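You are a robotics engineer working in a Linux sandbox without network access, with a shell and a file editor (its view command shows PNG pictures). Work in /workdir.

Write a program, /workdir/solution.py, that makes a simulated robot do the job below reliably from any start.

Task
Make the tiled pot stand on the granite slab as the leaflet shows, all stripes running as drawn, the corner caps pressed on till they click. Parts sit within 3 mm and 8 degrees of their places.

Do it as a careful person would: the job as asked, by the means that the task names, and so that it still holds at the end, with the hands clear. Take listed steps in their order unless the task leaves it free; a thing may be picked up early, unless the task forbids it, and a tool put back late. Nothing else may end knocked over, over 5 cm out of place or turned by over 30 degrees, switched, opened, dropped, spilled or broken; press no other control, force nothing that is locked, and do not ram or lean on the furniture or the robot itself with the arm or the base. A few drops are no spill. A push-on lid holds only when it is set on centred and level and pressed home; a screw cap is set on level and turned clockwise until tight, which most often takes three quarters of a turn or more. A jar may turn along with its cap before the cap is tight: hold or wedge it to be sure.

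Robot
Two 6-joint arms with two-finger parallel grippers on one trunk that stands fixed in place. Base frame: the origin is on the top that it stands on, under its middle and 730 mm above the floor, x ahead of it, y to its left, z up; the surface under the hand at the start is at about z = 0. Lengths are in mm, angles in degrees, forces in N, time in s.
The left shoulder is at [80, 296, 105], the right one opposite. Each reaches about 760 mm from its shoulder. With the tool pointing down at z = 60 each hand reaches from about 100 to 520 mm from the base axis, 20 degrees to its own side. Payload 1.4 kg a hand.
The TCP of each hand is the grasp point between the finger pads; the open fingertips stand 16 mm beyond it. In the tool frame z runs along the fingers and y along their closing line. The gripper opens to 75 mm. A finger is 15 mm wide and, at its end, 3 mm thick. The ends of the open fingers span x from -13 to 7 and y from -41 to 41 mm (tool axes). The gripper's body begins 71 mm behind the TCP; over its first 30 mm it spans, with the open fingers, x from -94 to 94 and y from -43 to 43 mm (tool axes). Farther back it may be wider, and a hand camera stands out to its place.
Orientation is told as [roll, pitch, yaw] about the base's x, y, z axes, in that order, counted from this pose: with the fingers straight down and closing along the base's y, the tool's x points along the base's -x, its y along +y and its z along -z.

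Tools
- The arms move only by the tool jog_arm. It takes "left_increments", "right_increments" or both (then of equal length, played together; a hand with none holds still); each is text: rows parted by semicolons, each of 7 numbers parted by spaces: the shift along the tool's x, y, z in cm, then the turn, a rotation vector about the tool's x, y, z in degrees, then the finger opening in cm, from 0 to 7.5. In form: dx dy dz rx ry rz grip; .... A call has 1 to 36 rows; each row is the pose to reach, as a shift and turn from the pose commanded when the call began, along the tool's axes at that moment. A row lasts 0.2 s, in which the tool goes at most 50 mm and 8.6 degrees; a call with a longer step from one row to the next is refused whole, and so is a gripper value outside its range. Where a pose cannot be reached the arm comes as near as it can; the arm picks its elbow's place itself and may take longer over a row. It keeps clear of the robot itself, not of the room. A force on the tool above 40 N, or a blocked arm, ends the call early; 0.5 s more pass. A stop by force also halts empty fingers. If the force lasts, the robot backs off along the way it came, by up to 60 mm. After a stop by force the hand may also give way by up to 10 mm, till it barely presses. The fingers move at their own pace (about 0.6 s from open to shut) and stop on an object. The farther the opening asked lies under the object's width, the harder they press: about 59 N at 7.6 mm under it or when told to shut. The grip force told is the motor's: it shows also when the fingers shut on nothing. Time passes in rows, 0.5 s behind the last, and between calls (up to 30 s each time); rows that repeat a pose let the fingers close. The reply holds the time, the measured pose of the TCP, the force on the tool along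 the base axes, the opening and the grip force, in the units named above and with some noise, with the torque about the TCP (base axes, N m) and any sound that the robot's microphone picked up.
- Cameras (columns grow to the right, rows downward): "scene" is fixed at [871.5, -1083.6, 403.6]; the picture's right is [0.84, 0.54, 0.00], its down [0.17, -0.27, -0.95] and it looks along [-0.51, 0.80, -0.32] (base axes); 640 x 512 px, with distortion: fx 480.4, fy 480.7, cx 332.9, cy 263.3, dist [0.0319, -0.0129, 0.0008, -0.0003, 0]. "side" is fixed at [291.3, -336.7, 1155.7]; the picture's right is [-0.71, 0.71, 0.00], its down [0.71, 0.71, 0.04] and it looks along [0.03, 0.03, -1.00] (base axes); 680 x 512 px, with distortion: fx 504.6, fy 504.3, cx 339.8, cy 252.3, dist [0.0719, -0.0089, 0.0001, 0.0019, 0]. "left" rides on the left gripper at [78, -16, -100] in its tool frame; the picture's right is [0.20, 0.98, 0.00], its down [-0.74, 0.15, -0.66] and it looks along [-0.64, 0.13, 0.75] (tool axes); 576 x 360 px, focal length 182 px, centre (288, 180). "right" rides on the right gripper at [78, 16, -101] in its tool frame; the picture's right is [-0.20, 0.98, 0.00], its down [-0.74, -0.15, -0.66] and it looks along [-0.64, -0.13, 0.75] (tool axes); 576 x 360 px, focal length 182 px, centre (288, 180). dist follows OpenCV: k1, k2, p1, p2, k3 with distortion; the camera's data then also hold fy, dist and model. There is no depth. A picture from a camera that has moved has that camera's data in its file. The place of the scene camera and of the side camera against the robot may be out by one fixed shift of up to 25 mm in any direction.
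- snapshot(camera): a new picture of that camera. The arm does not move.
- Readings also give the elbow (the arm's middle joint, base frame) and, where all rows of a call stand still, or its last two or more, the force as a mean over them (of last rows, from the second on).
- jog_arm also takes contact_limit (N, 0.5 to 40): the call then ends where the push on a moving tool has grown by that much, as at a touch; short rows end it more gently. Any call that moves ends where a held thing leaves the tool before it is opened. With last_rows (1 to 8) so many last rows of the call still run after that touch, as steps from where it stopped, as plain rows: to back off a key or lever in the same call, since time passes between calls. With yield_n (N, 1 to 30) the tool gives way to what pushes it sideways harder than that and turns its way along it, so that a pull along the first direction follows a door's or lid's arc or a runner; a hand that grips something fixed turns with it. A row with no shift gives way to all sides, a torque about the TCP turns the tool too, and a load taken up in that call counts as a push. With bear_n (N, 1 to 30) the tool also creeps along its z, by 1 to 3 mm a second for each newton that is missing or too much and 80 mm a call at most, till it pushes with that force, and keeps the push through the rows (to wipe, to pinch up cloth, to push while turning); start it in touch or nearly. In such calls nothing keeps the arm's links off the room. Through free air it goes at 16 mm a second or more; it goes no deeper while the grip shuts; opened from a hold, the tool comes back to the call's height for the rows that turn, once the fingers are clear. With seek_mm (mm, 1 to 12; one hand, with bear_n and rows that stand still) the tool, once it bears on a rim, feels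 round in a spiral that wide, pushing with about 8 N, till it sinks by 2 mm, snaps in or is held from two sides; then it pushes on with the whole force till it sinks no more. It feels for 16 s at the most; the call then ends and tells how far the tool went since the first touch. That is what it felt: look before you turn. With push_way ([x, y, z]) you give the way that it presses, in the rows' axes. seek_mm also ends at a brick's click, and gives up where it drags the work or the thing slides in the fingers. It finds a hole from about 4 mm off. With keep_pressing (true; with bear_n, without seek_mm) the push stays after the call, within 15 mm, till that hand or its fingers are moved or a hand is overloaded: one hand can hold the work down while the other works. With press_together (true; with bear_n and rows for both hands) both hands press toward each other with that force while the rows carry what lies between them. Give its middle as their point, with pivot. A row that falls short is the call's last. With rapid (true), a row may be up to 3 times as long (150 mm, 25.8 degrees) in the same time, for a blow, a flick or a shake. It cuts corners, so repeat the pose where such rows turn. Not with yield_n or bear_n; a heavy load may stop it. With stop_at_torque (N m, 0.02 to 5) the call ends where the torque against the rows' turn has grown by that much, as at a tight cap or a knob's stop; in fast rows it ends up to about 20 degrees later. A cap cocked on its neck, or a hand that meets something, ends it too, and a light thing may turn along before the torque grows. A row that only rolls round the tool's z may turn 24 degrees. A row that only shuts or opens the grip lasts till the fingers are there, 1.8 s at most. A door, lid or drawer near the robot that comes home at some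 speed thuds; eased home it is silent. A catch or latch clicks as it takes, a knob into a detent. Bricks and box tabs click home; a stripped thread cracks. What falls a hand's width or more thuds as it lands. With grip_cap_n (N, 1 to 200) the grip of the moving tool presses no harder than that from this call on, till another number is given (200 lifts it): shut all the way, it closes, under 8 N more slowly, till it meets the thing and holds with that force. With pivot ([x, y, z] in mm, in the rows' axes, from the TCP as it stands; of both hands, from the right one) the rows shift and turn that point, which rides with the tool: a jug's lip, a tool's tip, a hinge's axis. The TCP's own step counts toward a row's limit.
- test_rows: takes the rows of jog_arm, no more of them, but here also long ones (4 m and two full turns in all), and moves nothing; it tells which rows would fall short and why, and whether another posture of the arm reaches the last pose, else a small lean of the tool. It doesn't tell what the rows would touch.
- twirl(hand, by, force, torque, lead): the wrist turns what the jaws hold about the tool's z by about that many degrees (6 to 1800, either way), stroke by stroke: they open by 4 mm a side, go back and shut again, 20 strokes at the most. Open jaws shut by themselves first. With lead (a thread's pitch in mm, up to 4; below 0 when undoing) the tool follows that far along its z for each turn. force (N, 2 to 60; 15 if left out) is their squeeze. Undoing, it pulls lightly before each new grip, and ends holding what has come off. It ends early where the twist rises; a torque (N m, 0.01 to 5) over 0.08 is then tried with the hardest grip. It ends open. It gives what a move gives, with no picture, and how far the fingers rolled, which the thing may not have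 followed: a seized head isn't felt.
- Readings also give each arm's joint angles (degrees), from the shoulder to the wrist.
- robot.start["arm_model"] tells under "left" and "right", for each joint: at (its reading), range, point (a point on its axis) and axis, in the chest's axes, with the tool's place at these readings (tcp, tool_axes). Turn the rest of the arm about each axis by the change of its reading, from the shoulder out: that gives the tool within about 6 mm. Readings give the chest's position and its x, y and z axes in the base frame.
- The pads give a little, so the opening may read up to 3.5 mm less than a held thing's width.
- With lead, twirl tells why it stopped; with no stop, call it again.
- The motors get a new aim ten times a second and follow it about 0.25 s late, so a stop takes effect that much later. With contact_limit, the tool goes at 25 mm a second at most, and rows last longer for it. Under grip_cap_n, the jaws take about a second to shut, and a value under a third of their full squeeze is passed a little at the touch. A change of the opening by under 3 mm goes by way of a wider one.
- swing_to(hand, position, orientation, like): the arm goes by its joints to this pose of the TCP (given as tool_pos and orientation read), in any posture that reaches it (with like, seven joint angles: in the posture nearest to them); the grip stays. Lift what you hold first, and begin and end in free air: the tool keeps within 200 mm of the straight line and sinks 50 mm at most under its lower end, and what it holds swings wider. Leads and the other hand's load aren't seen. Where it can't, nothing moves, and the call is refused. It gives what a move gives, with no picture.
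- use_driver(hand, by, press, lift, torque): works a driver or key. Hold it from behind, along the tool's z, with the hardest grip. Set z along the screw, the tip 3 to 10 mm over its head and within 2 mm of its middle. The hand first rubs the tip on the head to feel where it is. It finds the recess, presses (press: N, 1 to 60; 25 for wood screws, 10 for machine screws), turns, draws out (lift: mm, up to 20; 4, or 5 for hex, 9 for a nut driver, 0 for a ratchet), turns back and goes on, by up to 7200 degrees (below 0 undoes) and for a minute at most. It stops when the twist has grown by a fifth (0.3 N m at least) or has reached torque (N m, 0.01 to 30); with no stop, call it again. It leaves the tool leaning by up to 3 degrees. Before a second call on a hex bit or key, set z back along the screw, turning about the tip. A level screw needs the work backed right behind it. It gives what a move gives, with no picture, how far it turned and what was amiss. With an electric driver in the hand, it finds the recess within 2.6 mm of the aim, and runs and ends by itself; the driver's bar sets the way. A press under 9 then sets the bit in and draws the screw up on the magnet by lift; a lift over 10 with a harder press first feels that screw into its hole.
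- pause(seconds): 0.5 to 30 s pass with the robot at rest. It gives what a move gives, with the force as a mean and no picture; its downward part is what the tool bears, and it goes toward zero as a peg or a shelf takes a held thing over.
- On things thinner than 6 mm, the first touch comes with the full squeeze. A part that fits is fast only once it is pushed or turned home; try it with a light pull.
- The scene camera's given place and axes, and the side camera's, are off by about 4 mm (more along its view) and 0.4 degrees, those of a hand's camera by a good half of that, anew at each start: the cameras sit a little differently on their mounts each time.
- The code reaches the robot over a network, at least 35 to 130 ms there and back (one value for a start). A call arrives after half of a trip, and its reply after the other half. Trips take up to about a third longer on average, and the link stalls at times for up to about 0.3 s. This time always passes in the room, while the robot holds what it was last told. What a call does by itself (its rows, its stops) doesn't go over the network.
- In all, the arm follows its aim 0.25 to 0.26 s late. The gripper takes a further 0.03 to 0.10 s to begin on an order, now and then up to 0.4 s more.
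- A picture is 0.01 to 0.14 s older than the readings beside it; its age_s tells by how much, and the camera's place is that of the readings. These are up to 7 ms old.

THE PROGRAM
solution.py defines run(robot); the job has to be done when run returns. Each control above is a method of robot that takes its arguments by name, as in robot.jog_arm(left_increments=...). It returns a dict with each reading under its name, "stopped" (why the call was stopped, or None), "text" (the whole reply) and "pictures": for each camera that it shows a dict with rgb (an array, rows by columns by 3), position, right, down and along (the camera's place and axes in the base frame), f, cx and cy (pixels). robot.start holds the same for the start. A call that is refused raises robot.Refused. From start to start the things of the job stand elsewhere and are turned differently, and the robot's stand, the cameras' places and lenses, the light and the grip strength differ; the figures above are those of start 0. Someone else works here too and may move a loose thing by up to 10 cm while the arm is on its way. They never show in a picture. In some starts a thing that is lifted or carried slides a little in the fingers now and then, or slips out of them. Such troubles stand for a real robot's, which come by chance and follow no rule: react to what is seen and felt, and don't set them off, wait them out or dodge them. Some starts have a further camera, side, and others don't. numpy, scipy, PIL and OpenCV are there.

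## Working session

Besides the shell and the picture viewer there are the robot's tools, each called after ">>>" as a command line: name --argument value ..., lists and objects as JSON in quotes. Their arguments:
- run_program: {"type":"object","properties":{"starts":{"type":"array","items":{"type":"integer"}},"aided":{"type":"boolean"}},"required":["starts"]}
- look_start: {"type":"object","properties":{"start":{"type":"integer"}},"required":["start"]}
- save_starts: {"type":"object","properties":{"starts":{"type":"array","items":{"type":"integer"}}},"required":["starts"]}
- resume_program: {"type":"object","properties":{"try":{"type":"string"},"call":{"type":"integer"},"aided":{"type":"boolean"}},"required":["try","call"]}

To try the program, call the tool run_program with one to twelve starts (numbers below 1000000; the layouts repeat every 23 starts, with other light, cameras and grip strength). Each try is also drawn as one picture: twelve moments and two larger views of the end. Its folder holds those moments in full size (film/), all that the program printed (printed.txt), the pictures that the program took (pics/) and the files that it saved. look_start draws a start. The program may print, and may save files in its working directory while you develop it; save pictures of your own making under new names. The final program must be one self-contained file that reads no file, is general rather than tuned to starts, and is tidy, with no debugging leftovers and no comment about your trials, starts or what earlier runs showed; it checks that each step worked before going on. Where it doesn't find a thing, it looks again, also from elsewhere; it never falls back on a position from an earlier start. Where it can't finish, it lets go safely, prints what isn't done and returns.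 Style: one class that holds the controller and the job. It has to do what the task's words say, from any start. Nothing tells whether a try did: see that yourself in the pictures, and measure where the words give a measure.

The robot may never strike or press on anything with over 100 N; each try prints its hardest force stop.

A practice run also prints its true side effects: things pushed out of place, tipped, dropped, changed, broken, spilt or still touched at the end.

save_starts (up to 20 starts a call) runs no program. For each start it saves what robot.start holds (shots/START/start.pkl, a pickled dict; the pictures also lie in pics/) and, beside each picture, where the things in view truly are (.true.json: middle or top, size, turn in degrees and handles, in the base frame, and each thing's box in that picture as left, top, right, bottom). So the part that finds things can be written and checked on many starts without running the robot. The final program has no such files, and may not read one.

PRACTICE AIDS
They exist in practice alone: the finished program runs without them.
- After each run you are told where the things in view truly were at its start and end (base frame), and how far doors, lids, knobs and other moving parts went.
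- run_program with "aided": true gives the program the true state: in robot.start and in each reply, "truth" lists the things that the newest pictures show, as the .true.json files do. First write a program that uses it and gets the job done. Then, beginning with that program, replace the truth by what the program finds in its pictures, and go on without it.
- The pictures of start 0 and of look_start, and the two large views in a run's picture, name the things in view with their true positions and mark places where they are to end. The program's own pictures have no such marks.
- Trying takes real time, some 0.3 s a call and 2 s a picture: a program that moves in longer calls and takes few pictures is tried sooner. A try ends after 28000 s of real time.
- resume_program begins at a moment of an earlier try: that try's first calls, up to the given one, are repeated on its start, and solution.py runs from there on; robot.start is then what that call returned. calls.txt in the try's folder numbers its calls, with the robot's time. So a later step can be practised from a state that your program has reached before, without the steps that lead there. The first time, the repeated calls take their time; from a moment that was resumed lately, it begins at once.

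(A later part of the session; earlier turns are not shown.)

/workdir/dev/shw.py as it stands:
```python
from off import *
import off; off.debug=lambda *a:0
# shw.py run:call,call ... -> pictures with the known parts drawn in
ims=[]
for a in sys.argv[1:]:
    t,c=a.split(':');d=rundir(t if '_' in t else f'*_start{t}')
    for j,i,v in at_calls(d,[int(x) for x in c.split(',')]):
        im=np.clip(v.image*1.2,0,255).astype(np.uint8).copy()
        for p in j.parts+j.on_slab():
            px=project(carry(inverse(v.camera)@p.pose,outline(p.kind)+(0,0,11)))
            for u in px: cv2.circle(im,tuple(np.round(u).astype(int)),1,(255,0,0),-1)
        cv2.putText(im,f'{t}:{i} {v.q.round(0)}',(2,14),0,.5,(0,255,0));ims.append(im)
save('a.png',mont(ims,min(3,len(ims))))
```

```bash
cd /workdir/dev; cat v.sh; ./v.sh 027_start218 305 480 'descend|held|\] slab' | cut -c1-170 | head -150
```

```text
#!/bin/bash
# v.sh dir from to [pattern to drop]
awk -F'[][]' -v a=$2 -v b=$3 '$2>=a && $2<=b' /workdir/runs/$1/debug.txt | grep -Ev "^\[[0-9]+\] (models|${4:-zzz})" | sed -E 's/\[\([0-9]+, .*//; s/ +/ /g; s/\[ /[/g; s/ \]/]/g' | awk '{k=$1 $2 $3; if(k!=p || $2!="no")print; p=k}' | cut -c1-170
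[306] slab [-1.38 -0.37 -0.52 0.18 -0.12 -0.18] 335 0.92 
[306] MISS strip 2 [-0.71 -1.5 12.47 0.1 0.09 0.14] [0.1 0. 0.9]
[308] slab [0.21 0.03 -0.63 0.01 -0. -0.04] 330 0.93 
[308] MISS strip 2 [-0.51 0.09 6.61 -0.17 -0.17 0.1] [1. -0.6 9.6]
[309] opened 26.20 [-0.22 0.12 0.84]
[311] slab [-0.03 -0.31 0.73 -0.05 0.13 0.02] 339 0.84 
[311] slab sought (array([-0.04, -0.31, 0.73, -0.05, 0.13, 0.02]), np.int64(339), np.float64(0.8411910669975186), 
[311] hole 50.00 None [0.45 0.11] (0.1000581756234169, 0.8252524733543396)
[311] hole -50.00 None [1.3 0.11] (0.08879650384187698, 0.8987745642662048)
[311] JUDGE strip [1.27 -1.65 0.35 1.47 1.06 2.82] 0.24 0.79 False 
[313] slab [-0.95 1.79 1.16 0.38 0.24 0.07] 459 0.91 
[313] hole 50.00 [2. 8. 0.] [0.27 0.94] (0.09008166939020157, 0.7647995948791504)
[313] hole -50.00 None [0.81 0.94] (0.09563690423965454, 0.7736729979515076)
[313] JUDGE strip [-2.17 0.31 0.92 9.55 1.23 -1.94] 0.64 0.00 False 
[315] slab [2.85 -0.51 0.77 0.23 -0.09 0.39] 483 0.85 
[315] slab sought (array([2.85, -0.52, 0.77, 0.26, -0.11, 0.38]), np.int64(483), np.float64(0.8533568904593639), 
[315] hole 50.00 [1. -8.5 0.] [-0.14 0.08] (0.1080946996808052, 0.8051872849464417)
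[315] hole -50.00 [0.5 -7.5 0.] [0.21 0.08] (0.10520056635141373, 0.8658402562141418)
[315] JUDGE strip [6.26 -4.35 6.3 0.39 -2.91 -0.2] 0.55 0.81 False 
[317] slab [-2.49 -1.06 0.81 -0.04 0.23 -0.46] 389 0.85 
[317] slab sought (array([-2.49, -1.07, 0.8 , -0.05, 0.27, -0.47]), np.int64(389), np.float64(0.8512035010940919), 
[317] hole 50.00 None [0.29 0.27] (0.10999999940395355, 0.641810953617096)
[317] hole -50.00 None [0.67 0.27] (0.10999999940395355, 0.7271448969841003)
[317] JUDGE strip [1.88 -4.16 1.72 1.94 2.92 -1.56] 0.65 0.83 False 
[317] choose strip left [466.96 214.11] tilt 12.00 -94.95
[319] part strip [5.64 -0.69 6.98 -0.45 -1.74 1.2] z 24.72 0.67 0.00
[319] choose strip left [69.53 -87.99] tilt 12.00 4.43
[321] part strip [-1.23 -0.18 1.89 0.19 -0.25 -0.2] z -0.05 1.00 1.00
[323] part strip [0.29 -0.1 -0.5 0.05 0.18 -0.15] z -0.55 0.96 1.00
[323] pick miss [0.71 0.09 -0.32] [0.2 -0.3 1.1]
[324] closed 17.20
[325] INJECT [0.3 -1.68 0. 0. 0. -1.92]
[328] slab [2.3 0.22 0.46 -0.21 -0.16 0.39] 371 0.92 
[328] MISS strip 6 [6.97 2.74 35.9 0.3 -1.04 -0.67] [-0.3 0.7 0.8]
[331] slab [-1.84 -0.55 -0.15 0.05 0.04 -0.21] 332 0.90 
[331] MISS strip 2 [-2.83 -0.7 11.36 0.01 -0.06 0.29] [-0.1 0.3 1.1]
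[334] slab [-0.05 -0.01 -0.47 0.06 0.03 -0.02] 317 0.90 
[334] MISS strip 2 [-1.42 0.21 6.63 0.19 -0.18 0.59] [1. -0.3 5.5]
[335] opened 25.90 [0.02 0.51 0.78]
[338] slab [0.83 0.18 1.27 -0.35 -0.15 0.1] 383 0.91 
[338] hole 50.00 [4.5 -2. 0.] [-0.73 -0.1] (0.07566868513822556, 0.6000513434410095)
[338] hole -50.00 [-0.5 0.5 0.] [-0.05 -0.1] (0.06934848427772522, 0.9502970576286316)
[338] JUDGE strip [-0.71 -1.29 2.19 -0.35 -0.16 -1.6] 0.83 0.73 False PERCH
[338] UNPERCH False [-0.66 -1.4 4. 0. 0. -1.6]
[341] slab [0.06 0.59 0.3 -0.27 0.15 0.17] 330 0.81 
[343] pressed [0.3 0.2 7.4] [0.31 -0.55 1.31] [0.54 -0.33 -1.31] (0, 0, 0)
[346] slab [-0.17 -0.3 0.31 -0.27 0. -0.15] 294 0.80 
[346] hole 50.00 [-1. -6. 0.] [-0.05 0.49] (0.07701641321182251, 1.0664222240447998)
[346] hole -50.00 [-1.5 0. 0.] [0.69 0.49] (0.047900959849357605, 1.2310835123062134)
[346] JUDGE strip [-0.69 -0.96 3.28 -0.27 0. -1.21] 0.52 0.38 False PERCH
[346] UNPERCH True [-0.69 -1.05 4. -0. 0. -1.21]
[346] choose strip left [464.07 85.67] tilt 0.00 -94.14
[349] slab [-0.72 -0.72 0.9 -0.26 -0.09 -0.21] 399 0.90 
[352] slab [0.39 0.04 0.68 -0.16 -0.18 0.07] 364 0.90 
[352] pick miss [-0.43 -0.53 -2.47] [-0.8 -0.5 0.7]
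[355] slab [-0.23 0.02 0.55 -0.14 -0.2 -0.01] 369 0.90 
[355] pick miss [1.8 -0.76 1.16] [-0.4 -1.1 0.2]
[358] slab [0.33 0.18 0.63 -0.17 -0.21 0.03] 360 0.89 
[358] pick miss [-0.51 0.24 -4.01] [0.3 -0.2 0.1]
[361] slab [-0.23 -0.11 0.59 -0.21 -0.16 -0.02] 366 0.90 
[361] pick miss [-0.2 0.53 -3.51] [0.4 -0.6 0.3]
[361] choose strip left [463.52 84.82] tilt 12.00 -94.29
[366] slab [-0.1 -0.28 1.42 -0.4 -0.2 0.01] 395 0.85 
[369] slab [-0.3 0.3 0.84 -0.3 -0.17 0.01] 370 0.90 
[369] pick miss [0.29 -0.69 -2.25] [1.1 0. -0.1]
[371] slab [0.3 -0.14 0.79 -0.28 -0.19 -0.01] 372 0.89 
[371] pick miss [-0.16 1.04 -1.21] [-0.1 -0.5 -0.2]
[372] closed 17.00
[373] spot [240. 330.]
[378] opened 25.70 [0.19 -0. 0.81]
[379] choose strip left [242.17 330.41] tilt 0.00 4.05
[381] part strip [-2.25 0.64 -0.91 -0.39 0.27 -0.65] z -0.91 0.99 1.00
[383] part strip [-0.38 -0.42 0.2 -0.11 -0.04 0.1] z -0.71 1.00 1.00
[383] pick miss [2.08 -0.14 0.57] [-0.4 0.2 0.6]
[384] closed 17.00
[387] slab [-0.31 0.41 -0.61 0.15 -0.11 0.] 282 0.85 
[387] slab sought (array([-0.36, 0.48, -0.49, 0.19, -0.15, 0.04]), np.int64(288), np.float64(0.8700906344410876), 
[387] MISS strip 6 [-1.77 0.47 32.72 0.73 -0.16 -0.44] [-2.7 0.5 -0.7]
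[389] slab [0.46 0.1 0.31 -0.02 -0.1 -0.01] 271 0.88 
[389] slab sought (array([0.45, 0.13, 0.34, -0.02, -0.1 , -0.01]), np.int64(270), np.float64(0.8463949843260188), 
[389] MISS strip 2 [0.63 0.74 13.7 0.35 0.14 -0.03] [0.8 -0.2 0.6]
[391] slab [0.17 -0.36 -0.33 -0.07 0.02 0.01] 256 0.86 
[391] slab sought (array([0.15, -0.32, -0.28, -0.06, 0.03, 0.01]), np.int64(261), np.float64(0.8501628664495114), 
[391] MISS strip 2 [0.23 0.91 5.64 0.25 0.11 -0.16] [1.5 1.6 7.4]
[392] opened 25.90 [-0.31 1.11 0.74]
[394] slab [-0.43 1.22 1.09 0.36 -0.01 0.08] 303 0.86 
[394] slab sought (array([-0.44, 1.22, 1.11, 0.38, -0.01, 0.08]), np.int64(303), np.float64(0.8559322033898306), 
[394] hole 50.00 [0. 0.5 0.] [0.23 0.13] (0.08419056981801987, 0.913342297077179)
[394] hole -50.00 [1.5 0.5 0.] [0.97 0.13] (0.06112421303987503, 0.9455220103263855)
[394] JUDGE strip [0.68 -0.47 2.92 -1.51 -1.17 0.31] 0.79 0.66 True 
[394] choose strip left [358.19 -17.84] tilt 12.00 9.07
[397] part strip [11.37 -0.34 -8.14 -0.03 -0.51 -0.6] z -1.46 0.31 0.00
[397] near []
[397] choose strip left [343.38 -29.3] tilt 22.00 6.00
[400] part strip [-0.8 -0.36 -0.41 -0.19 0.56 0.03] z -0.56 1.00 1.00
[402] part strip [-0.28 -0.13 -0.47 -0.14 0.14 -0.19] z -1.02 0.97 0.99
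[402] pick miss [0.07 -0.51 3.51] [-0.1 0. 1.1]
[404] part strip [0.11 -0.24 -0.07 0.1 -0.07 0.04] z -1.08 0.94 0.99
[404] pick miss [-0.22 0.58 0.48] [-1. 0.2 1.3]
[405] closed 16.70
[408] slab [1.44 -0.21 0.76 -0.04 0.11 -0.07] 336 0.92 
[408] MISS strip 6 [-0.21 -0.94 27.53 -0.46 -0.94 0.26] [0.9 -0.2 -0.2]
[410] slab [-1.53 -0.84 -1.31 0.1 -0.03 -0.16] 339 0.91 
[410] MISS strip 2 [0.48 -1.2 19.67 -0.07 0.23 0.08] [-1. -0.9 8.7]
[412] slab [-0.36 -0.34 -0.57 0.02 0.09 -0.07] 337 0.90 
[412] MISS strip 2 [0.26 -2.08 19.41 -0.97 0.53 0.09] [-1.8 1.6 13.8]
[414] slab [0.12 0.43 0.75 0.01 -0.03 0.03] 332 0.91 
[414] MISS strip 2 [-2.25 -1.61 19.34 -0.28 -0.03 0.09] [-0.2 0.2 7.3]
[416] slab [0.07 -0.28 -0.66 0. 0.03 -0.01] 333 0.91 
[416] MISS strip 2 [-1.68 -2.91 19.52 -0.92 0.94 0.02] [-1.7 2.2 15.3]
[420] slab [0.91 -0.02 -0.34 -0.13 0.19 0.33] 361 0.80 
[420] slab sought (array([0.91, -0.04, -0.33, -0.14, 0.19, 0.33]), np.int64(362), np.float64(0.793859649122807), 
[420] MISS strip 6 [0.32 -2.2 32.74 -0.29 -1.47 -0.68] [0.9 -0.5 -0.5]
[423] slab [-0.22 0.09 -0.08 0.03 -0.19 -0.21] 359 0.81 
[423] slab sought None
[423] MISS strip 2 [-0.72 2.02 12.25 0.02 -0.22 0.45] [0.1 -0.4 -0.5]
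[426] slab [-0.31 -0.41 -0.19 -0.06 -0.09 -0.1] 348 0.81 
[426] slab sought (array([-0.31, -0.41, -0.19, -0.06, -0.09, -0.1]), np.int64(351), np.float64(0.814385150812065), 
[426] MISS strip 2 [-1.46 0.33 3.02 -0.46 1.13 -0.38] [0.5 -0.4 4.]
[428] opened 25.80 [1.54 -0.15 2.94]
[437] slab [-0.29 0.29 -0.32 0.01 -0.22 0.01] 483 0.78 
[437] slab sought (array([-0.28, 0.29, -0.33, 0. , -0.23, 0.]), np.int64(483), np.float64(0.7828200972447326), 
[437] hole 50.00 [0. 1. 0.] [0.63 -0.59] (0.09159227460622787, 1.0657182931900024)
[437] hole -50.00 [0. 0. 0.] [1.14 -0.59] (0.08661823719739914, 1.0091139078140259)
[437] JUDGE strip [-0.66 0.54 -0.28 -2.19 0.66 0.64] 0.96 0.58 True 
[437] hole 50.00 [-5.5 -12.5 0.] [-0.39 -1.35] (0.09036925435066223, 0.6380450129508972)
[437] hole -50.00 [2. -11.5 0.] [0.12 -1.35] (0.05513416975736618, 0.7737062573432922)
[437] JUDGE strip [0.07 0.23 2.8 0.91 -0.89 -1.56] 0.66 0.00 False 
[437] search slab strip 6
[440] search strip left 46.73 7
[443] search strip left 16.69 9
[445] search strip left 7.94 9
[447] search strip left 5.48 9
[450] search strip left 2.70 9
[453] search strip left 1.88 9
[456] search strip left 1.88 9
[459] search strip left 1.64 9
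[462] search strip left 1.00 9
[465] search strip left 0.47 9
[469] search strip right 0.43 9
[471] search strip right 0.27 9
[475] search strip left 0.21 9
[478] search strip left 0.25 9
[480] slab [-0.33 0.04 -0.16 -0.22 -0.2 -0.] 558 0.83 
[480] hole 50.00 [-1. -12.5 0.] [-0.38 -1.35] (0.07631716132164001, 0.6640992760658264)
[480] hole -50.00 None [0.13 -1.35] (0.04505228251218796, 0.7955460548400879)
[480] JUDGE strip [0.09 -0.35 3.14 0.34 -0.53 -1.42] 0.65 0.00 False 
[480] search slab strip 10
[480] shove strip left [505.61 206.27] [12.49 11.74 0.] 0.00 [0. 0. 11.]
```

```bash
cd /workdir/dev; cat src/e_look.py
```

```text
    # ------------------------------------------------------------------------ looking
    def look(self, arm):
        """A view from this arm's hand camera."""
        picture = self.robot.snapshot(camera=arm.name)["pictures"][arm.name]
        told = shift(*picture["position"])
        axes = np.transpose([picture[axis] for axis in ("right", "down", "along")])
        told[:3, :3] = Rotation.from_matrix(axes).as_matrix()
        arm.q = solve_joints(arm.side, inverse(shoulder(arm.side)) @ told
                             @ inverse(camera_mount(arm.side)))
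        view = Record(arm=arm, q=arm.q.copy(), other_q=self.other(arm).q.copy(),
                      held=arm.held, opening=arm.opening, image=picture["rgb"])
        view.call = _DBG.n  #dbg
        self.situate(view)
        return view

    def situate(self, view):
        """Works out from the arm's model where a picture was taken, and the table's shade."""
        view.tool = tool_pose(view.arm, view.q)
        view.camera = view.tool @ view.arm.mount
        view.clear = hand_mask(view.arm.mount, view.opening)
        top, valid = top_view(view, below(view, 0), 8.0, 280)
        colours = top[valid] if valid.any() else view.image[view.clear > 0]
        grey = colours.mean(axis=1)
        dark = colours[grey <= np.percentile(grey, 60)]
        view.table = float(np.median(dark.mean(axis=1)))
        view.tint = dark.mean(axis=0) / dark.mean()

    def in_sight(self, view, points):
        """Which points a view shows, past the arms, the mast and the leaflet."""
        eye = view.camera[:3, 3]
        seen = sample(view.clear, project(carry(inverse(view.camera), points))) > 0.99
        own, own_sizes = arm_balls(view.arm, view.q)
        others, sizes = arm_balls(self.other(view.arm), view.other_q)
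        gripper = len(BALLS[3])
        centres = np.vstack([own[:-gripper], others, TRUNK[:, :3]])
        radii = np.r_[own_sizes[:-gripper], sizes, TRUNK[:, 3]]
        seen &= (segment_distance(centres[:, None], eye, points) > radii[:, None] - 8).all(axis=0)
        if self.leaflet is not None:
            rays = eye + np.linspace(0.05, 1, 20)[:, None, None] * (points - eye)
            seen &= leaflet_distance(rays, self.leaflet).min(axis=0) > 0
        return seen

    def visit(self, arm, worth, margin=20):
        """Goes to the most worthwhile lookout that it can reach and takes a picture there."""
        order = np.argsort(-worth)[:150]
        order = order[worth[order] > 0]
        for index in order[self.clearance(arm, self.lookouts[order]) > margin][:12]:
            if self.travel(arm, self.lookouts[index], margin):
                return self.look(arm)
        return None

    # ------------------------------------------------------------------------ calibrating
    def note_slab(self, view):
        """Takes a view of the bare slab as a measurement for the arm's model."""
        fit = find_slab(view)
        if fit is None or not fit.sound:
            return
        seen = view.camera @ fit.pose
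        place = np.r_[seen[:2, 3], heading(seen)]
        self.slab_places = self.slab_places or [place]
        quarter = 90 * round((self.slab_places[-1][2] - place[2]) / 90)
        axes = np.kron(np.eye(2), spin(2, quarter)[:3, :3])
        spread = axes.T @ inverse(fit.information) @ axes
        spread += np.diag(np.square([0.8, 0.8, 0.8, 0.13, 0.13, 0.13]))
        sight = Record(q=view.q, pose=fit.pose @ spin(2, quarter), place=len(self.slab_places) - 1,
                       weight=inverse(np.linalg.cholesky(spread)))
        view.arm.sights.append(sight)
        misfit, places, models = self.misfit, self.slab_places, [arm.model for arm in self.arms]
        self.adjust_models()
        if self.misfit > misfit + 22:                  # the slab has been moved
            debug("slab moved", self.misfit - misfit)  #dbg
            self.slab_places = places + [place + (0, 0, quarter)]
            sight.place += 1
            for arm, model in zip(self.arms, models):
                set_model(arm, model)
            self.adjust_models()

    def adjust_models(self):
        """Fits both arms' models and the slab's places to all views of the slab."""
        def misses(arm, model, places):
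            set_model(arm, model)
            found = [(model - MODEL) / MODEL_SPREAD]
            if arm.sights:
                q, poses, weights, index = (np.array([getattr(sight, key) for sight in arm.sights])
                                            for key in ("q", "pose", "weight", "place"))
                slabs = np.array([flat(*place) for place in places.reshape(-1, 3)])[index]
                miss = to_vector(inverse(tool_pose(arm, q) @ arm.mount @ poses) @ slabs)
                found += list(np.einsum("nij,nj->ni", weights, miss))
            return np.concatenate(found)

        def all_misses(values):
            *models, places = np.split(values, (len(MODEL), 2 * len(MODEL)))
            return np.concatenate([misses(arm, model, places)
                                   for arm, model in zip(self.arms, models)])

        values = np.concatenate([arm.model for arm in self.arms] + self.slab_places)
        for _ in range(2):
            miss = all_misses(values)
            slope = np.transpose([(all_misses(values + step) - miss) / 0.01
                                  for step in 0.01 * np.eye(len(values))])
            change = np.zeros(len(values))
            for _ in range(6):
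                weighted = slope.T / np.sqrt(1 + ((miss + slope @ change) / 2) ** 2)
                change = -np.linalg.solve(weighted @ slope + 1e-6 * np.eye(len(values)),
                                          weighted @ miss)
            values = values + change
        self.misfit = np.sum(8 * (np.sqrt(1 + (all_misses(values) / 2) ** 2) - 1))
        self.slab_places = list(values[2 * len(MODEL):].reshape(-1, 3))
        self.slab = flat(*self.slab_places[-1])
        debug("models", len(self.arms[0].sights), len(self.arms[1].sights), float(self.misfit))  #dbg

    def fit_fingers(self, arm, views):
        """Finds where the camera truly sits from the dark fingers in its pictures."""
        image = np.percentile([view.image for view in views], 88, axis=0).astype(np.float32)
        still = Record(image=image, clear=np.ones(PICTURE, np.float32))
        fit = fit_pose(still, inverse(camera_mount(arm.side)), finger_edges(views[-1].opening),
                       (5, 5, 5, 0.01, 0.01, 0.01), (10, 8, 5, 3, 2))
        debug("fingers", fit.share, (inverse(fit.pose) - camera_mount(arm.side))[:3, 3])  #dbg
        if fit.share > 0.6:
            arm.finger_mount = inverse(fit.pose)
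            set_model(arm, arm.model)

    def fold(self, arm):
        """Draws an arm in and up where it stands, then turns it inward."""
        corners = [arm.command, np.r_[arm.command[0], FOLDED[1:5], arm.command[5]],
                   np.r_[FOLDED[:5], -110]]
        self.follow(arm, from_polar(between(to_polar(np.array(corners)))))

    def look_round(self):
        """The first pictures, from folded postures that need no knowledge of the room."""
        views = []
        for arm in self.arms:
            self.fold(arm)
            self.settle(arm)
        for azimuth in (35, 15, 50):
            for arm in self.arms:
                for roll in (-110, -55, 0, 55, 110):
                    self.follow(arm, between([arm.command, np.r_[azimuth, FOLDED[1:5], roll]]))
                    views.append(self.look(arm))
                self.fit_fingers(arm, views[-5:])
                for view in views[-5:]:
                    self.situate(view)
                    self.note_slab(view)
            if self.slab is not None:
                for view in views:
                    self.situate(view)
                self.leaflet = find_leaflet(views, self.slab, 0.3)
                if self.leaflet is not None:
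                    return views
        raise RuntimeError("the slab or the leaflet is not to be seen")

    def park(self, arm):
        """Takes an arm up out of the other's way; tells whether it is there."""
        return length(arm.command - PARKED) < 1 or self.travel(arm, PARKED)

    def take_over(self, arm):
        """Makes way for an arm to work."""
        self.park(self.other(arm))
        self.active = arm
        return arm

    def calibrate(self, arm):
        """Views the slab from unlike postures, which shows how the arm truly stands."""
        points = carry(self.slab, np.array([(x, y, SLAB_TOP) for x in (-90, -30, 30, 90)
                                            for y in (-90, -30, 30, 90)]))
        views = []
        while len(views) < 14 and len(arm.sights) < 9 + (len(views) < 6) * 99:
            sharp = sharpness(arm, self.lookouts, points)
            tried = [sight.q for sight in arm.sights] + [view.q for view in views] + [FOLDED]
            novelty = length((self.lookouts[:, None] - tried) / UNLIKE).min(axis=1)
            worth = (sharp > 0).mean(axis=1) ** 2 * np.minimum(sharp.mean(axis=1), 0.7) * novelty
            view = self.visit(arm, worth, 50 if len(arm.sights) < 3 else 35)
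            if view is None:
                break
            views.append(view)
            self.note_slab(view)
        return views

    def survey(self):
        """Finds slab and leaflet, calibrates both arms and notes the parts seen meanwhile."""
        views = self.look_round()
        for arm in sorted(self.arms, key=lambda arm: -len(arm.sights)):
            views += self.calibrate(self.take_over(arm))
        for view in views:
            self.situate(view)
        leaflet = find_leaflet(views, self.slab, 0.5)
        self.leaflet = self.leaflet if leaflet is None else leaflet
        self.footing += [(self.leaflet @ shift(y=y))[:2, 3] for y in (-150, 150)]
        for view in views:
            self.note_parts(view)

    # ------------------------------------------------------------------------ finding parts
    def slab_gap(self, points):
        return box_distance(points, self.slab, np.array([SLAB_HALF, SLAB_HALF, PIN_TOP / 2]))

    def on_slab(self):
        """The placed parts, in the world's frame."""
        return [Record(kind=part.kind, pose=self.slab @ part.pose) for part in self.placed]

    def is_raised(self, part):
        """Whether a loose part lies on the slab rather than on the table."""
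        gap = self.slab_gap(carry(part.pose, outline(part.kind))).min()
        return part.pose[2, 3] > 3 and gap < 5 + lean(part.pose) / 4

    def is_placed(self, view, part):
        """Whether what a view shows as a loose part may just be one of the placed ones."""
        if part.kind == "strip":
            brown = [one for one in self.on_slab() if one.kind in ("strip", "centre")]
            return lines_up(view, part, brown)
        seen = along_ray(view, part.pose, SLAB_TOP)
        return any(length((one.pose - seen)[:2, 3]) < 9 or overlap(one, part)
                   for one in self.on_slab() if HALF[one.kind] == HALF[part.kind])

    def is_stray(self, view, part):
        """Whether what a view shows on the slab can truly be a loose part that rests there."""
        lying = [one for one in self.loose(part.kind) if not self.is_raised(one)]
        return (part.sharpness > 0.55 and self.is_raised(part) and part.pose[2, 3] < 36
                and carry(part.pose, outline(part.kind))[:, 2].min() > -7
                and not self.is_placed(view, part) and not lines_up(view, part, lying))

    def is_off_slab(self, view, part):
        """Whether what a view shows as a part on the table is nothing that belongs to the slab."""
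        inner = carry(levelled(part.pose, THICKNESS), 0.7 * outline(part.kind))
        return self.slab_gap(inner).min() > 0 and not self.is_placed(view, part)

    def inland(self, points):
        """How far points lie inside the area that is known to be table."""
        lying = [part.pose[:2, 3] for part in self.parts if part.sharpness > 0.4]
        return depth_in_hull(points, self.footing + lying + [self.slab[:2, 3]])

    def drop(self, part):
        self.parts = [known for known in self.parts if known is not part]

    def lose(self, part):
        """Gives up what is known of a part; it is looked for round its last place next."""
        self.drop(part)
        self.lost = part.pose

    def reach_to(self, points):
        """How far points lie from the nearer shoulder, as seen from above."""
        return np.min([length(points[..., :2] - arm.base[:2, 3]) for arm in self.arms], axis=0)

    def is_plausible(self, view, part, share=0.6):
        """Whether a view can have shown that share of a part at its place, within reach."""
        corners = carry(part.pose, 0.7 * outline(part.kind) + (0, 0, THICKNESS))
        held = view.held and [Record(kind=view.held.kind, pose=view.tool @ view.held.pose)]
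        return (self.in_sight(view, corners).mean() >= share
                and not (held and lines_up(view, part, held))
                and self.reach_to(corners).min() < FULL_REACH)

    def note(self, part):
        """Adds a part to the known ones, unless something has been seen there more sharply."""
        rivals = [known for known in self.parts if overlap(known, part)]
        if all(part.sharpness > min(0.85 * known.sharpness, 0.7) for known in rivals):
            self.parts = [known for known in self.parts if not overlap(known, part)] + [part]

    def note_parts(self, view, span=400, stray=None):
        """Adds the loose parts on the table, and those of the stray kind on the slab."""
        shown = self.in_sight(view, self.ground) & (
            np.abs(self.ground - view.camera[:3, 3])[:, :2].max(axis=1) < span - 60)
        self.seen = np.maximum(self.seen, shown * sharpness(view.arm, view.q[None], self.ground)[0])
        for part in find_parts(view, below(view, 0), span):
            if self.is_off_slab(view, part) and self.is_plausible(view, part):
                self.note(part)
        if stray:
            for part in self.glimpses(view, stray, self.slab, 250, self.parts):
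                self.note(part)
            for part in find_strays(view, self.slab, stray) if stray != "strip" else ():
                if self.is_stray(view, part) and self.is_plausible(view, part):
                    self.note(part)

    def glimpses(self, view, kind, plane, span, known):
        """The unknown parts of a kind that a view shows on the table, if only in part."""
        return [part for part in find_parts(view, plane, span, kind)
                if self.is_off_slab(view, part) and self.is_plausible(view, part, 0.2)
                and not any(overlap(part, other) for other in known)]

    def follow_up(self, view, kind):
        """Takes a second look, from elsewhere, at what a view shows only in part or from afar."""
        arm, postures = view.arm, self.lookouts
        for glimpse in self.glimpses(view, kind, below(view, 0), 520, self.parts)[:3]:
            corners = carry(glimpse.pose, 1.3 * outline(kind) + (0, 0, THICKNESS))
            closer = self.visit(arm, sharpness(arm, postures, corners).min(axis=1))
            part = closer and self.find_near(closer, glimpse)
            debug("glimpse", kind, glimpse.pose[:2, 3], part and part.pose[:2, 3])  #dbg
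            if part and length((part.pose - glimpse.pose)[:2, 3]) < 45:
                return self.note(part)

    def loose(self, kind):
        return [part for part in self.parts if part.kind == kind]

    def doubt(self, pose):
        """Marks the surroundings of a place as worth another look."""
        near = length(self.ground[:, :2] - pose[:2, 3]) < 140
        self.seen[near], self.interest[near] = 0, 5

    def search(self, kind):
        """Looks over what it has not yet seen well, till it knows one more such part."""
        weight = (self.interest * (leaflet_distance(self.ground, self.leaflet) > 5)
                  * (self.reach_to(self.ground) < FULL_REACH - 30))
        weight /= 1 + (length(self.ground - self.slab[:3, 3]) / 330) ** 4
        known, wanted = len(self.loose(kind)), 0.45
        for _ in range(14):
            cells = np.flatnonzero(weight * (wanted - self.seen) > 0.002)
            if not len(cells):
                break
            sharp = [np.minimum(sharpness(arm, self.lookouts, self.ground[cells]), wanted)
                     for arm in self.arms]
            gains = [(np.maximum(one - np.maximum(self.seen[cells], 0.2), 0) @ weight[cells])
                     * (1.3 if arm is self.active else 1) for arm, one in zip(self.arms, sharp)]
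            index = int(np.argmax([gain.max() for gain in gains]))
            arm = self.take_over(self.arms[index])
            view = self.visit(arm, gains[index])
            if view is None:
                weight[cells] *= np.where(sharp[index][gains[index].argmax()] > 0.2, 0.3, 1)
                continue
            self.note_parts(view)
            if len(self.loose(kind)) <= known:
                self.follow_up(view, kind)
            weight *= np.where(sharpness(arm, view.q[None], self.ground)[0] > 0.3, 0.4, 1)
            debug("search", kind, arm.name, float(gains[index].max()), len(self.parts))  #dbg
            if len(self.loose(kind)) > known:
                return
        self.seen = np.minimum(self.seen, 0.31)       # the next search begins afresh
        self.search_slab(kind)

    def search_slab(self, kind):
        """Looks over the slab from several sides for a part that has fallen on it."""
        known, placed, views = len(self.loose(kind)), len(self.placed), []
        for view in itertools.chain(self.overlook_slab(self.take_over(self.nearest_arm()), 5),
                                    self.overlook_rims() if kind in TILES else ()):
            views.append(view)
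            for slot in [slot for slot in self.slots if slot.kind == kind and slot.failures]:
                found = self.judge(view, kind, slot.pose)
                if found.seated:
                    self.fill(slot, slot.pose)
                elif found.rough:
                    self.note(found)
            self.note_parts(view, 300, kind)
            if len(self.loose(kind)) <= known and len(self.placed) == placed:
                self.follow_up(view, kind)
            debug("search slab", kind, len(self.parts))  #dbg
            if len(self.loose(kind)) > known or len(self.placed) > placed:
                return
        if kind == "strip" and len(views) > 2:
            lying = [Record(kind=kind, pose=inverse(self.slab) @ part.pose)
                     for part in self.loose(kind)]
            rod = find_rod(views, self.placed + lying)
            if rod is not None:
                part = loose_part(kind, self.slab @ shift(z=-1.5) @ rod)
                part.rough = self.is_raised(part)
                self.parts.append(part)
```

```bash
cd /workdir/dev; grep -n "def hole_offset" -A75 src/b_vision.py; grep -n "def find_rod" -A50 src/b_vision.py
```

```text
463:def hole_offset(view, top):
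464-    """How far from a frame's origin, on its xy plane, a view shows a strip's hole; or None."""
465-    scale, span, middle = 0.5, 20, slice(28, 52)
466-    colours, clear = top_view(view, top, scale, span)
467-    if clear[middle, middle].mean() < 0.6:
468-        return None
469-    wood = np.median(colours[middle][clear[middle]], axis=0)
470-    view.wood = float(stand_out(view, "strip", wood)), float(stand_out(view, "grey", wood))  #dbg
471-    if stand_out(view, "strip", wood) < 0.012 or stand_out(view, "grey", wood) > 1.9:
472-        return None
473-    contrast = np.float32(clear * np.minimum(length(colours - wood) / (length(wood) + 5), 0.4))
474-    radius = np.hypot(*turned_grid(7, scale, 0))
475-    hole = np.clip(HOLE_RADIUS + 1 - radius, 0, 2), np.float32(radius < 7)
476-    for _, column, row, _ in best_matches(contrast, [hole], 0.65, 9, 1):
477-        return np.array([scale * column - span, scale * row - span, 0])
478-    return None
479-
480-
481-def check_holes(view, goal):
482-    """How many holes of the strip at a goal a view shows on their pins, and its pose if perched.
483-
484-    A hole that rests on top of its pin shows well beside its place.
485-    """
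486-    pinned, misses = 0, np.zeros((2, 3))
487-    for miss, pin in zip(misses, (DOWEL, -DOWEL)):
488-        top = goal @ shift(pin, 0, THICKNESS)
489-        offset, eye = hole_offset(view, top), (inverse(top) @ view.camera)[:3, 3]
490-        debug("hole", pin, offset, eye[:2] / eye[2], getattr(view, "wood", None))  #dbg
491-        if offset is not None and length(offset) < 2:
492-            pinned += 1
493-        elif offset is not None:
494-            miss[:] = offset + (PIN_TOP - SLAB_TOP) * eye / eye[2]
495-    if not misses.any() or length(misses[:, :2]).max() > 7:
496-        return pinned, None
497-    yaw = np.degrees((misses[0, 1] - misses[1, 1]) / (2 * DOWEL))
498-    return pinned, goal @ flat(*misses[:, :2].mean(axis=0), yaw, (PIN_TOP - SLAB_TOP) / 2)
499-
500-
501-def lines_up(view, part, others):
502-    """Whether most of what a view shows of a part lies on the same rays as these others."""
503-    eye, half = view.camera[:3, 3], HALF[part.kind][0]
504-    points = carry(part.pose, np.array([(x, 0, THICKNESS) for x in np.linspace(-half, half, 25)]))
505-    points = points[sample(view.clear, project(carry(inverse(view.camera), points))) > 0.99]
506-    covered = np.zeros(len(points), bool)
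507-    for other in others:
508-        size = half_size(other.kind) + (4, 4, 0)
509-        covered |= hidden(eye, eye + 3 * (points - eye), other.pose, size)
510-    return 2 * covered.sum() > len(points)
511-
512-
513-def along_ray(view, pose, height):
514-    """The pose, moved to this height along the ray on which the view shows it."""
515-    ray = (pose @ shift(z=THICKNESS / 2) - view.camera)[:3, 3]
516-    return shift(*ray * (height - pose[2, 3]) / ray[2]) @ pose
517-
518-
519-def sharpness(arm, postures, points):
520-    """Pixels to the mm with which each posture's camera would show each point."""
521-    mask, sharp = hand_mask(arm.mount, arm.opening), []
522-    for first in range(0, len(postures), 200):
523-        cameras = tool_pose(arm, postures[first:first + 200]) @ arm.mount
524-        seen = carry(inverse(cameras), points)
525-        distance = length(seen)
526-        rise = np.maximum(cameras[:, 2, 3:] - points[:, 2], 0) / distance
527-        clear = sample(mask, project(seen)) > 0.99
528-        sharp.append(np.float32(clear * FOCUS * np.sqrt(rise) / distance))
529-    return np.vstack(sharp)
420:def find_rod(views, known):
421-    """The rough pose of a further strip that lies anyhow on the slab, in the slab's frame; or None.
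422-
423-    It is the rod (x, y, z, yaw, pitch, roll) that best fits the spare brown of all views.
424-    """
425-    maps = [(inverse(view.camera) @ view.slab, spare_brown(view, known)) for view in views]
426-    body = np.array(list(itertools.product(np.linspace(-75, 75, 9), (-7, 7), (-3.5, 3.5))))
427-    random = np.random.default_rng(0)
428-    rods = random.uniform((-180, -180, 10, 0, -15, 0), (180, 180, 45, 180, 15, 180), (30000, 6))
429-    for stride in np.geomspace(10, 0.5, 14):
430-        poses = spin(2, rods[:, 3]) @ spin(1, rods[:, 4])
431-        poses[:, :3, 3] = rods[:, :3]
432-        points = carry(poses @ spin(0, rods[:, 5]), body)
433-        scores = np.mean([sample(evidence, project(carry(slab, points))).mean(axis=1)
434-                          for slab, evidence in maps], axis=0)
435-        scores += np.minimum(points[..., 2].min(axis=1), 0) / 20         # the table bears it
436-        best = np.argsort(-scores)[:40]
437-        debug("rod", rods[best[0]], float(scores[best[0]])) if stride < 0.51 else 0  #dbg
438-        steps = stride * random.normal(size=(60, 40, 6)) * (1, 1, 0.5, 0.7, 0.5, 6)
439-        rods = (rods[best] + steps).reshape(-1, 6)
440-        rods[:, 4] = np.clip(rods[:, 4], -20, 20)
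441-    return poses[best[0]] @ shift(z=-THICKNESS / 2) if scores[best[0]] > 0.15 else None
442-
443-
444-def cap_from_above(view, place):
445-    """The place, moved to the cap that lies near it, and whether that needs turning over.
446-
447-    Seen from above, a cap on its rim is narrow, and one that is upside down shows its socket.
448-    """
449-    scale, span = 0.5, 24
450-    top = top_view(view, shift(*place[:2, 3], THICKNESS - 1), scale, span)[0]
451-    brass = cv2.morphologyEx(np.uint8(stand_out(view, "cap", top) > 0.2), cv2.MORPH_OPEN,
452-                             np.ones((5, 5), np.uint8))
453-    if brass.sum() * scale ** 2 < 80:
454-        return place, False
455-    middle, sides, _ = cv2.minAreaRect(cv2.findNonZero(brass))
456-    radius = scale * length(np.dstack(np.indices(brass.shape)[::-1]) - middle)
457-    rim, socket = (np.median(top[np.abs(radius - ring) < 1, :2]) for ring in (6.5, 3.2))
458-    debug("from above", np.multiply(middle, scale) - span, np.multiply(sides, scale), float(socket / rim))  #dbg
459-    return (shift(*np.multiply(middle, scale) - span) @ place,
460-            scale * min(sides) < 15.5 or socket < 0.78 * rim)
461-
462-
463-def hole_offset(view, top):
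464-    """How far from a frame's origin, on its xy plane, a view shows a strip's hole; or None."""
465-    scale, span, middle = 0.5, 20, slice(28, 52)
466-    colours, clear = top_view(view, top, scale, span)
467-    if clear[middle, middle].mean() < 0.6:
468-        return None
469-    wood = np.median(colours[middle][clear[middle]], axis=0)
470-    view.wood = float(stand_out(view, "strip", wood)), float(stand_out(view, "grey", wood))  #dbg
```

```bash
cd /workdir/dev; python3 shw.py 027_start218:311,313,315,317
```

```text
(no output)
```

View /workdir/dev/a.png

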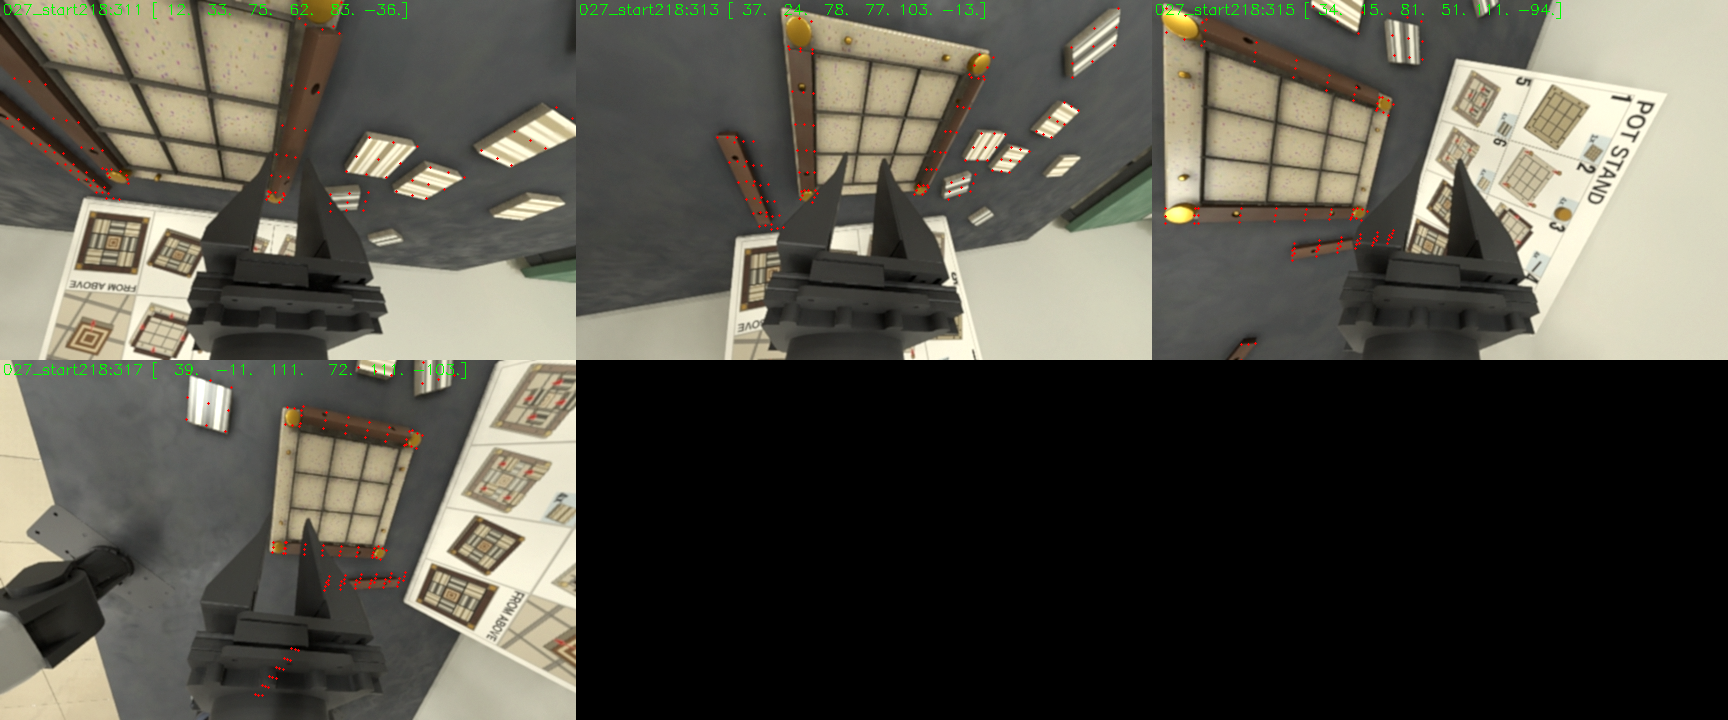

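```bash
cd /workdir/dev; ls ../runs/027_start218 | head -30; cat off.py; tail -5 ../runs/027_start218/printed.txt; cat src/a_head.py | sed -n 1,110p
```

```text
calls.txt
debug.txt
film
film.png
log.pk
pics
printed.txt
solution.py
state_106.pk
state_111.pk
state_123.pk
state_136.pk
state_141.pk
state_153.pk
state_161.pk
state_169.pk
state_248.pk
state_254.pk
state_262.pk
state_267.pk
state_268.pk
state_274.pk
state_279.pk
state_285.pk
state_293.pk
state_294.pk
state_302.pk
state_310.pk
state_317.pk
state_319.pk
# offline helpers: from off import *
import glob,pickle,sys,os,time
exec(''.join(open(f).read() for f in sorted(glob.glob('/workdir/dev/src/*.py')))+open('/workdir/dev/harness.py').read())
from mont import mont,save,truth
def rundir(t): return sorted(glob.glob(f'/workdir/runs/{t}') or glob.glob(f'/workdir/runs/*_start{t}'))[-1]
def readlog(d,decode=True):
    L=[];f=open(d+'/log.pk','rb')
    while True:
        try: n,k,r=pickle.load(f)
        except Exception: break
        if isinstance(r,dict) and decode:
            for p in r['pictures'].values(): p['rgb']=cv2.imdecode(p['rgb'],1)
        L.append((n,k,r))
    return L
class End(BaseException): pass
class Replay:
    class Refused(Exception): pass
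    def __init__(s,d,until=10**9): s.L=readlog(d,False);s.start=s.L[0][2];s.i=0;s.until=until
    def __getattr__(s,n):
        def f(**k):
            s.i+=1;_DBG.n=s.i
            if s.i>=len(s.L) or s.i>s.until: raise End
            m,kk,r=s.L[s.i]
            if m!=n: print('diverged',s.i,m,n);raise End
            if isinstance(r,str): raise s.Refused(r)
            r=dict(r);r['pictures']={c:dict(p,rgb=cv2.imdecode(p['rgb'],1)) for c,p in r['pictures'].items()}
            return r
        return f
def campose(p):
    T=shift(*p['position']);T[:3,:3]=Rotation.from_matrix(np.array([p['right'],p['down'],p['along']]).T).as_matrix();return T
def dots(im,px,c,s=1):
    for u in px.reshape(-1,2):
        x,y=np.round((u+.5)*s-.5).astype(int)
        if 0<=x<im.shape[1] and 0<=y<im.shape[0]: im[y,x]=c
def state(d,name='end'):
    j=PotStandBuilder.__new__(PotStandBuilder);j.__dict__.update(pickle.load(open(f'{d}/state_{name}.pk','rb')));upgrade(j);return j
import re
KN={'brass corner cap':'cap','walnut edge strip':'strip','brown centre tile':'centre','grey striped tile':'grey','cream striped tile':'cream','granite slab':'slab'}
def world_truth(s,j):
    T=truth(s%23);S=[t for t in T if 'slab' in t['name']][0];A=flat(*S['centre'][:2],S['yaw'])
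    A=A@spin(2,90*round((heading(j.slab)-heading(A))/90));M=j.slab@inverse(A)
    return [(KN[t['name']],M@flat(*t['centre'][:2],t['yaw'])) for t in T if t['name'] in KN and 'slab' not in t['name']]
def thaw(j,v):
    v.image=v.image.astype(np.float32);j.situate(v);return v
def pic(L,i): 
    p=list(L[i][2]['pictures'].values())[0]['rgb'];return p if p.ndim==3 else cv2.imdecode(p,1)
def zoom(L,calls,box=(215,110,365,230),s=2.5,cols=3,f='a.png'):
    ims=[]
    for i in calls:
        im=cv2.resize(pic(L,i)[box[1]:box[3],box[0]:box[2]],None,fx=s,fy=s,interpolation=cv2.INTER_CUBIC);cv2.putText(im,str(i),(2,14),0,.5,(0,255,0));ims.append(im)
    save(f,mont(ims,cols))
def views_of(d,calls=None,j=None):
    """re-creates views from a log; yields (i, name, reply or view)"""
    R=Replay(d);j=j or PotStandBuilder(R);j.robot=R;j.read(R.start)
    for i,(n,k,r) in enumerate(R.L):
        if i==0 or isinstance(r,str): continue
        if n=='snapshot':
            if k['camera'] in SIDES and (calls is None or i in calls): R.i=i-1;yield j,i,j.look(j.arms[k['camera']=='right'])
        elif 'clock' in r: j.read(r)
def states(d): return sorted(int(re.findall(r'_(\d+)\.pk',f)[0]) for f in glob.glob(d+'/state_*.pk') if re.findall(r'_(\d+)\.pk',f))
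def at_calls(d,calls):
    """yields (job state before the step, call, view) for snapshot calls"""
    S=states(d)
    for j0,i,v in views_of(d,calls,state(d,'end')):
        j=state(d,max(x for x in S if x<i));arm=j.arms[v.arm.name=='right'];v.held=arm.held;v.arm=arm;j.situate(v)
        yield j,i,v
def overlay(v,fits,box=(188,70,388,230),s=4):
    im=cv2.resize(np.clip(v.image*1.3,0,255).astype(np.uint8),None,fx=s,fy=s,interpolation=cv2.INTER_CUBIC)
    for P,e,met in fits:
        for u,m in zip(project(carry(P,e[:,:3])),met): cv2.circle(im,tuple(np.round((u+.5)*s-.5).astype(int)),1,(0,255,0) if m else (255,0,0),-1)
    return im[box[1]*s:box[3]*s,box[0]*s:box[2]*s]
  File "solution.py", line 2494, in f
    if r.get('clock', 0) > LIMIT: raise DevLimit('dev limit')
                                  ^^^^^^^^^^^^^^^^^^^^^^^^^^^
<run_path>.DevLimit: dev limit

"""Assembles the tiled pot stand: corner caps, edge strips, centre tile, grey tiles, cream tiles.

Lengths are in mm, angles in degrees.  Poses are 4 x 4 matrices; a part's frame lies in the
middle of its underside, with x along its stripes or its length.
"""
import itertools
from contextlib import suppress
from functools import lru_cache
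from types import SimpleNamespace as Record

import cv2
import numpy as np
from scipy.spatial.transform import Rotation

cv2.setNumThreads(1)

# ---------------------------------------------------------------------------- the kit
SLAB_HALF, SLAB_BOTTOM, SLAB_TOP, PIN_TOP = 102.0, 3.0, 16.0, 24.0
PITCH, RIDGE, BEVEL = 52.0, 5.6, 0.6
RIB = ((1.4, 0), (1.4, 2.9), (0, RIDGE))        # half of a rib's section, as (side, height)
BORDER, DOWEL, HOLE_RADIUS = 89.5, 50.0, 3.4
THICKNESS = 11.0
STEPS = ("cap", "strip", "centre", "grey", "cream")
NAMES = {"cap": "corner cap", "strip": "edge strip", "centre": "centre tile",
         "grey": "grey tile", "cream": "cream tile"}
TILES = ("centre", "grey", "cream")
HALF = {"cap": (9.0, 9.0), "strip": (78.0, 9.0), "centre": (24.0, 24.0),
        "grey": (24.0, 24.0), "cream": (24.0, 24.0)}
# One quarter of the pattern as (x, y, direction); the rest follows by quarter turns.
QUARTER = {"cap": (BORDER, BORDER, 0), "strip": (0, BORDER, 0), "centre": (0, 0, 0),
           "grey": (0, PITCH, 0), "cream": (PITCH, PITCH, 0)}
# The tiles' bands from the middle outward, as (outer limit, brightness).
BANDS = {"centre": ((6.6, .45), (9.8, 1), (15.15, .45), (19.45, 1), (24, .45)),
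         "grey": ((2.7, .35), (7.65, .5), (14.6, 1), (18.65, .5), (21.1, .8), (24, .5)),
         "cream": ((3.85, .55), (8.9, 1), (11, .8), (14.55, 1), (20.15, .65), (24, 1))}
TABLE_SHADE = 0.3
# Each kind's range of warmth and of brightness against the table.
COLOURS = {"cap": (0.15, 1, 0.6, 9), "strip": (0.05, 0.5, 0.5, 1.6), "centre": (0, 0.5, 1.2, 9),
           "grey": (-0.12, 0.12, 1.2, 9), "cream": (-0.05, 0.25, 1.4, 9)}
LEAFLET_HALF, LEAFLET_LENGTH, LEAFLET_LEAN, WALL_GAP = 210.0, 297.0, 60.0, 145.0

# ---------------------------------------------------------------------------- the robot
SIDES = {"left": 1, "right": -1}
JOINT_MIN = np.array([-148, -88, 16, -88, 2, -118.0])
JOINT_MAX = np.array([173, 118, 175, 88, 178, 118.0])
FRICTION = np.array([0.25, 0.65, 0.6, 0.55, 0.55, 0.38])     # lag of a sliding joint
# An arm's model: joint offsets, sag, shift and turn of its foot, shift and turn of its camera.
MODEL = np.array([0.0] * 6 + [0, 0.3, 0.6, 0.45, -0.43, 0] + [0, 0, 0, 0, -0.6, 0] + [0] * 6)
MODEL_SPREAD = np.array([1.5, 1.5, 2, 3, 3, 2, 0.01, 0.15, 0.6, 0.3, 0.2, 0.01,
                         12, 8, 5, 0.5, 0.6, 0.3, 0.7, 0.7, 0.7, 0.3, 0.3, 0.3])
FOLDED = np.array([35, -10, 105, 84, 90, 0.0])
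PARKED = np.array([12, -16, 62, 80, 90, 0.0])     # with the hand high above the other's way
UNLIKE = np.array([40, 35, 40, 25, 20, 70])     # changes of the joints that give a fresh view
SCATTER = np.array([8, 35, 35, 10, 10, 25])     # of a detour's polar waypoints
STRETCHED = 70.0                                # elbow angle under which the hand settles late
OPEN = 75.0
CARRY_HEIGHT = 48.0
EASY_REACH, FULL_REACH = 490.0, 830.0           # from a shoulder to a part
RUN_UP = 11.0                                   # from the fingertips to a part that they shove
PATIENCE = 40                                   # steps without a part put in its place
TILTS = (0, 12, -12, 22, -24, 31, -33, 39)      # of the fingers about their closing line
SWING = 38.0                                    # of the fingers to each side, to roll a cap over
ROLL_LOW, ROLL_HIGH = 7.0, 10.0                 # heights at which it is gripped and let go
DEPTH = {"cap": 7.0, "strip": 6.5, "centre": 5.8, "grey": 5.8, "cream": 5.3}     # of the grip
TIP, TIP_BACK, TIP_FRONT = 16.0, -6.0, 4.5     # the corners with which a finger first touches
FOCUS, MIDDLE, PICTURE = 181.8, np.array([287.5, 179.5]), (360, 576)
# A finger's sections from tip to root as (z, x of its back, x of its front, thickness).
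FINGER = ((14, -6.5, 5.7, 2.8), (-13, -27.3, 5.7, 7.7), (-47, -49, 5.7, 22), (-66, -63, 10, 24))
# Balls (x, y, z, radius) that cover upper arm, forearm, wrist and gripper in their frames.
BALLS = tuple(np.array(balls, float) for balls in (
    [(0, 0, z, 48) for z in (0, 66, 132, 198, 264)],
    [(-30, 0, 25, 45)] + [(-60, 0, z, 40) for z in (65, 110, 155, 200)],
    [(0, 0, 0, 44), (0, 0, 74, 42), (-62, 0, 58, 33)],
    [(-44, 0, -125, 38), (35, 0, -118, 22), (80, 0, -106, 24)]
    + [(x, y, -84, 26) for x in (-12, -70) for y in (-24, 24)]))
# The left gripper and an arm's foot with the room that the robot keeps round them.
GUARDED = np.array([(-44, 0, -125, 38), (35, -8, -118, 22), (76, -16, -128, 24)]
                   + [(x, y, -77, 26) for x in (-12, -68) for y in (-43, 0, 43)], float)
FOOT = np.array([41, 112, 35.0])
FEET = ((0, 0), (60, 300), (60, -300))
MAST = np.array([(0, 0, 110), (-120, 0, 590.0)])
# Balls that cover the mast and the arms' feet.
TRUNK = np.array([(0, 0, 25, 52), (0, 0, 70, 46)]
                 + [(*centre, 42) for centre in np.linspace(*MAST, 13)]
                 + [(60, y, z, 44) for y in (300, -300) for z in (10, 55)], float)

# Colour channels in which an edge is brighter on a known side.
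LIGHT, BRASS, ANY = np.full(3, 1 / 3), np.array([0.55, 0, -0.85]), np.zeros(3)


# ---------------------------------------------------------------------------- geometry
def shift(x=0.0, y=0.0, z=0.0):
    pose = np.eye(4)
    pose[:3, 3] = x, y, z
    return pose


def spin(axis, angle):
    """Turn (or array of turns) about coordinate axis 0, 1 or 2."""
    angle = np.radians(angle)
    pose = np.zeros(np.shape(angle) + (4, 4))
    i, j = (axis + 1) % 3, (axis + 2) % 3
    pose[..., axis, axis] = pose[..., 3, 3] = 1
    pose[..., i, i] = pose[..., j, j] = np.cos(angle)
    pose[..., j, i] = np.sin(angle)
    pose[..., i, j] = -pose[..., j, i]
    return pose


def flat(x, y, yaw, z=0.0):
```

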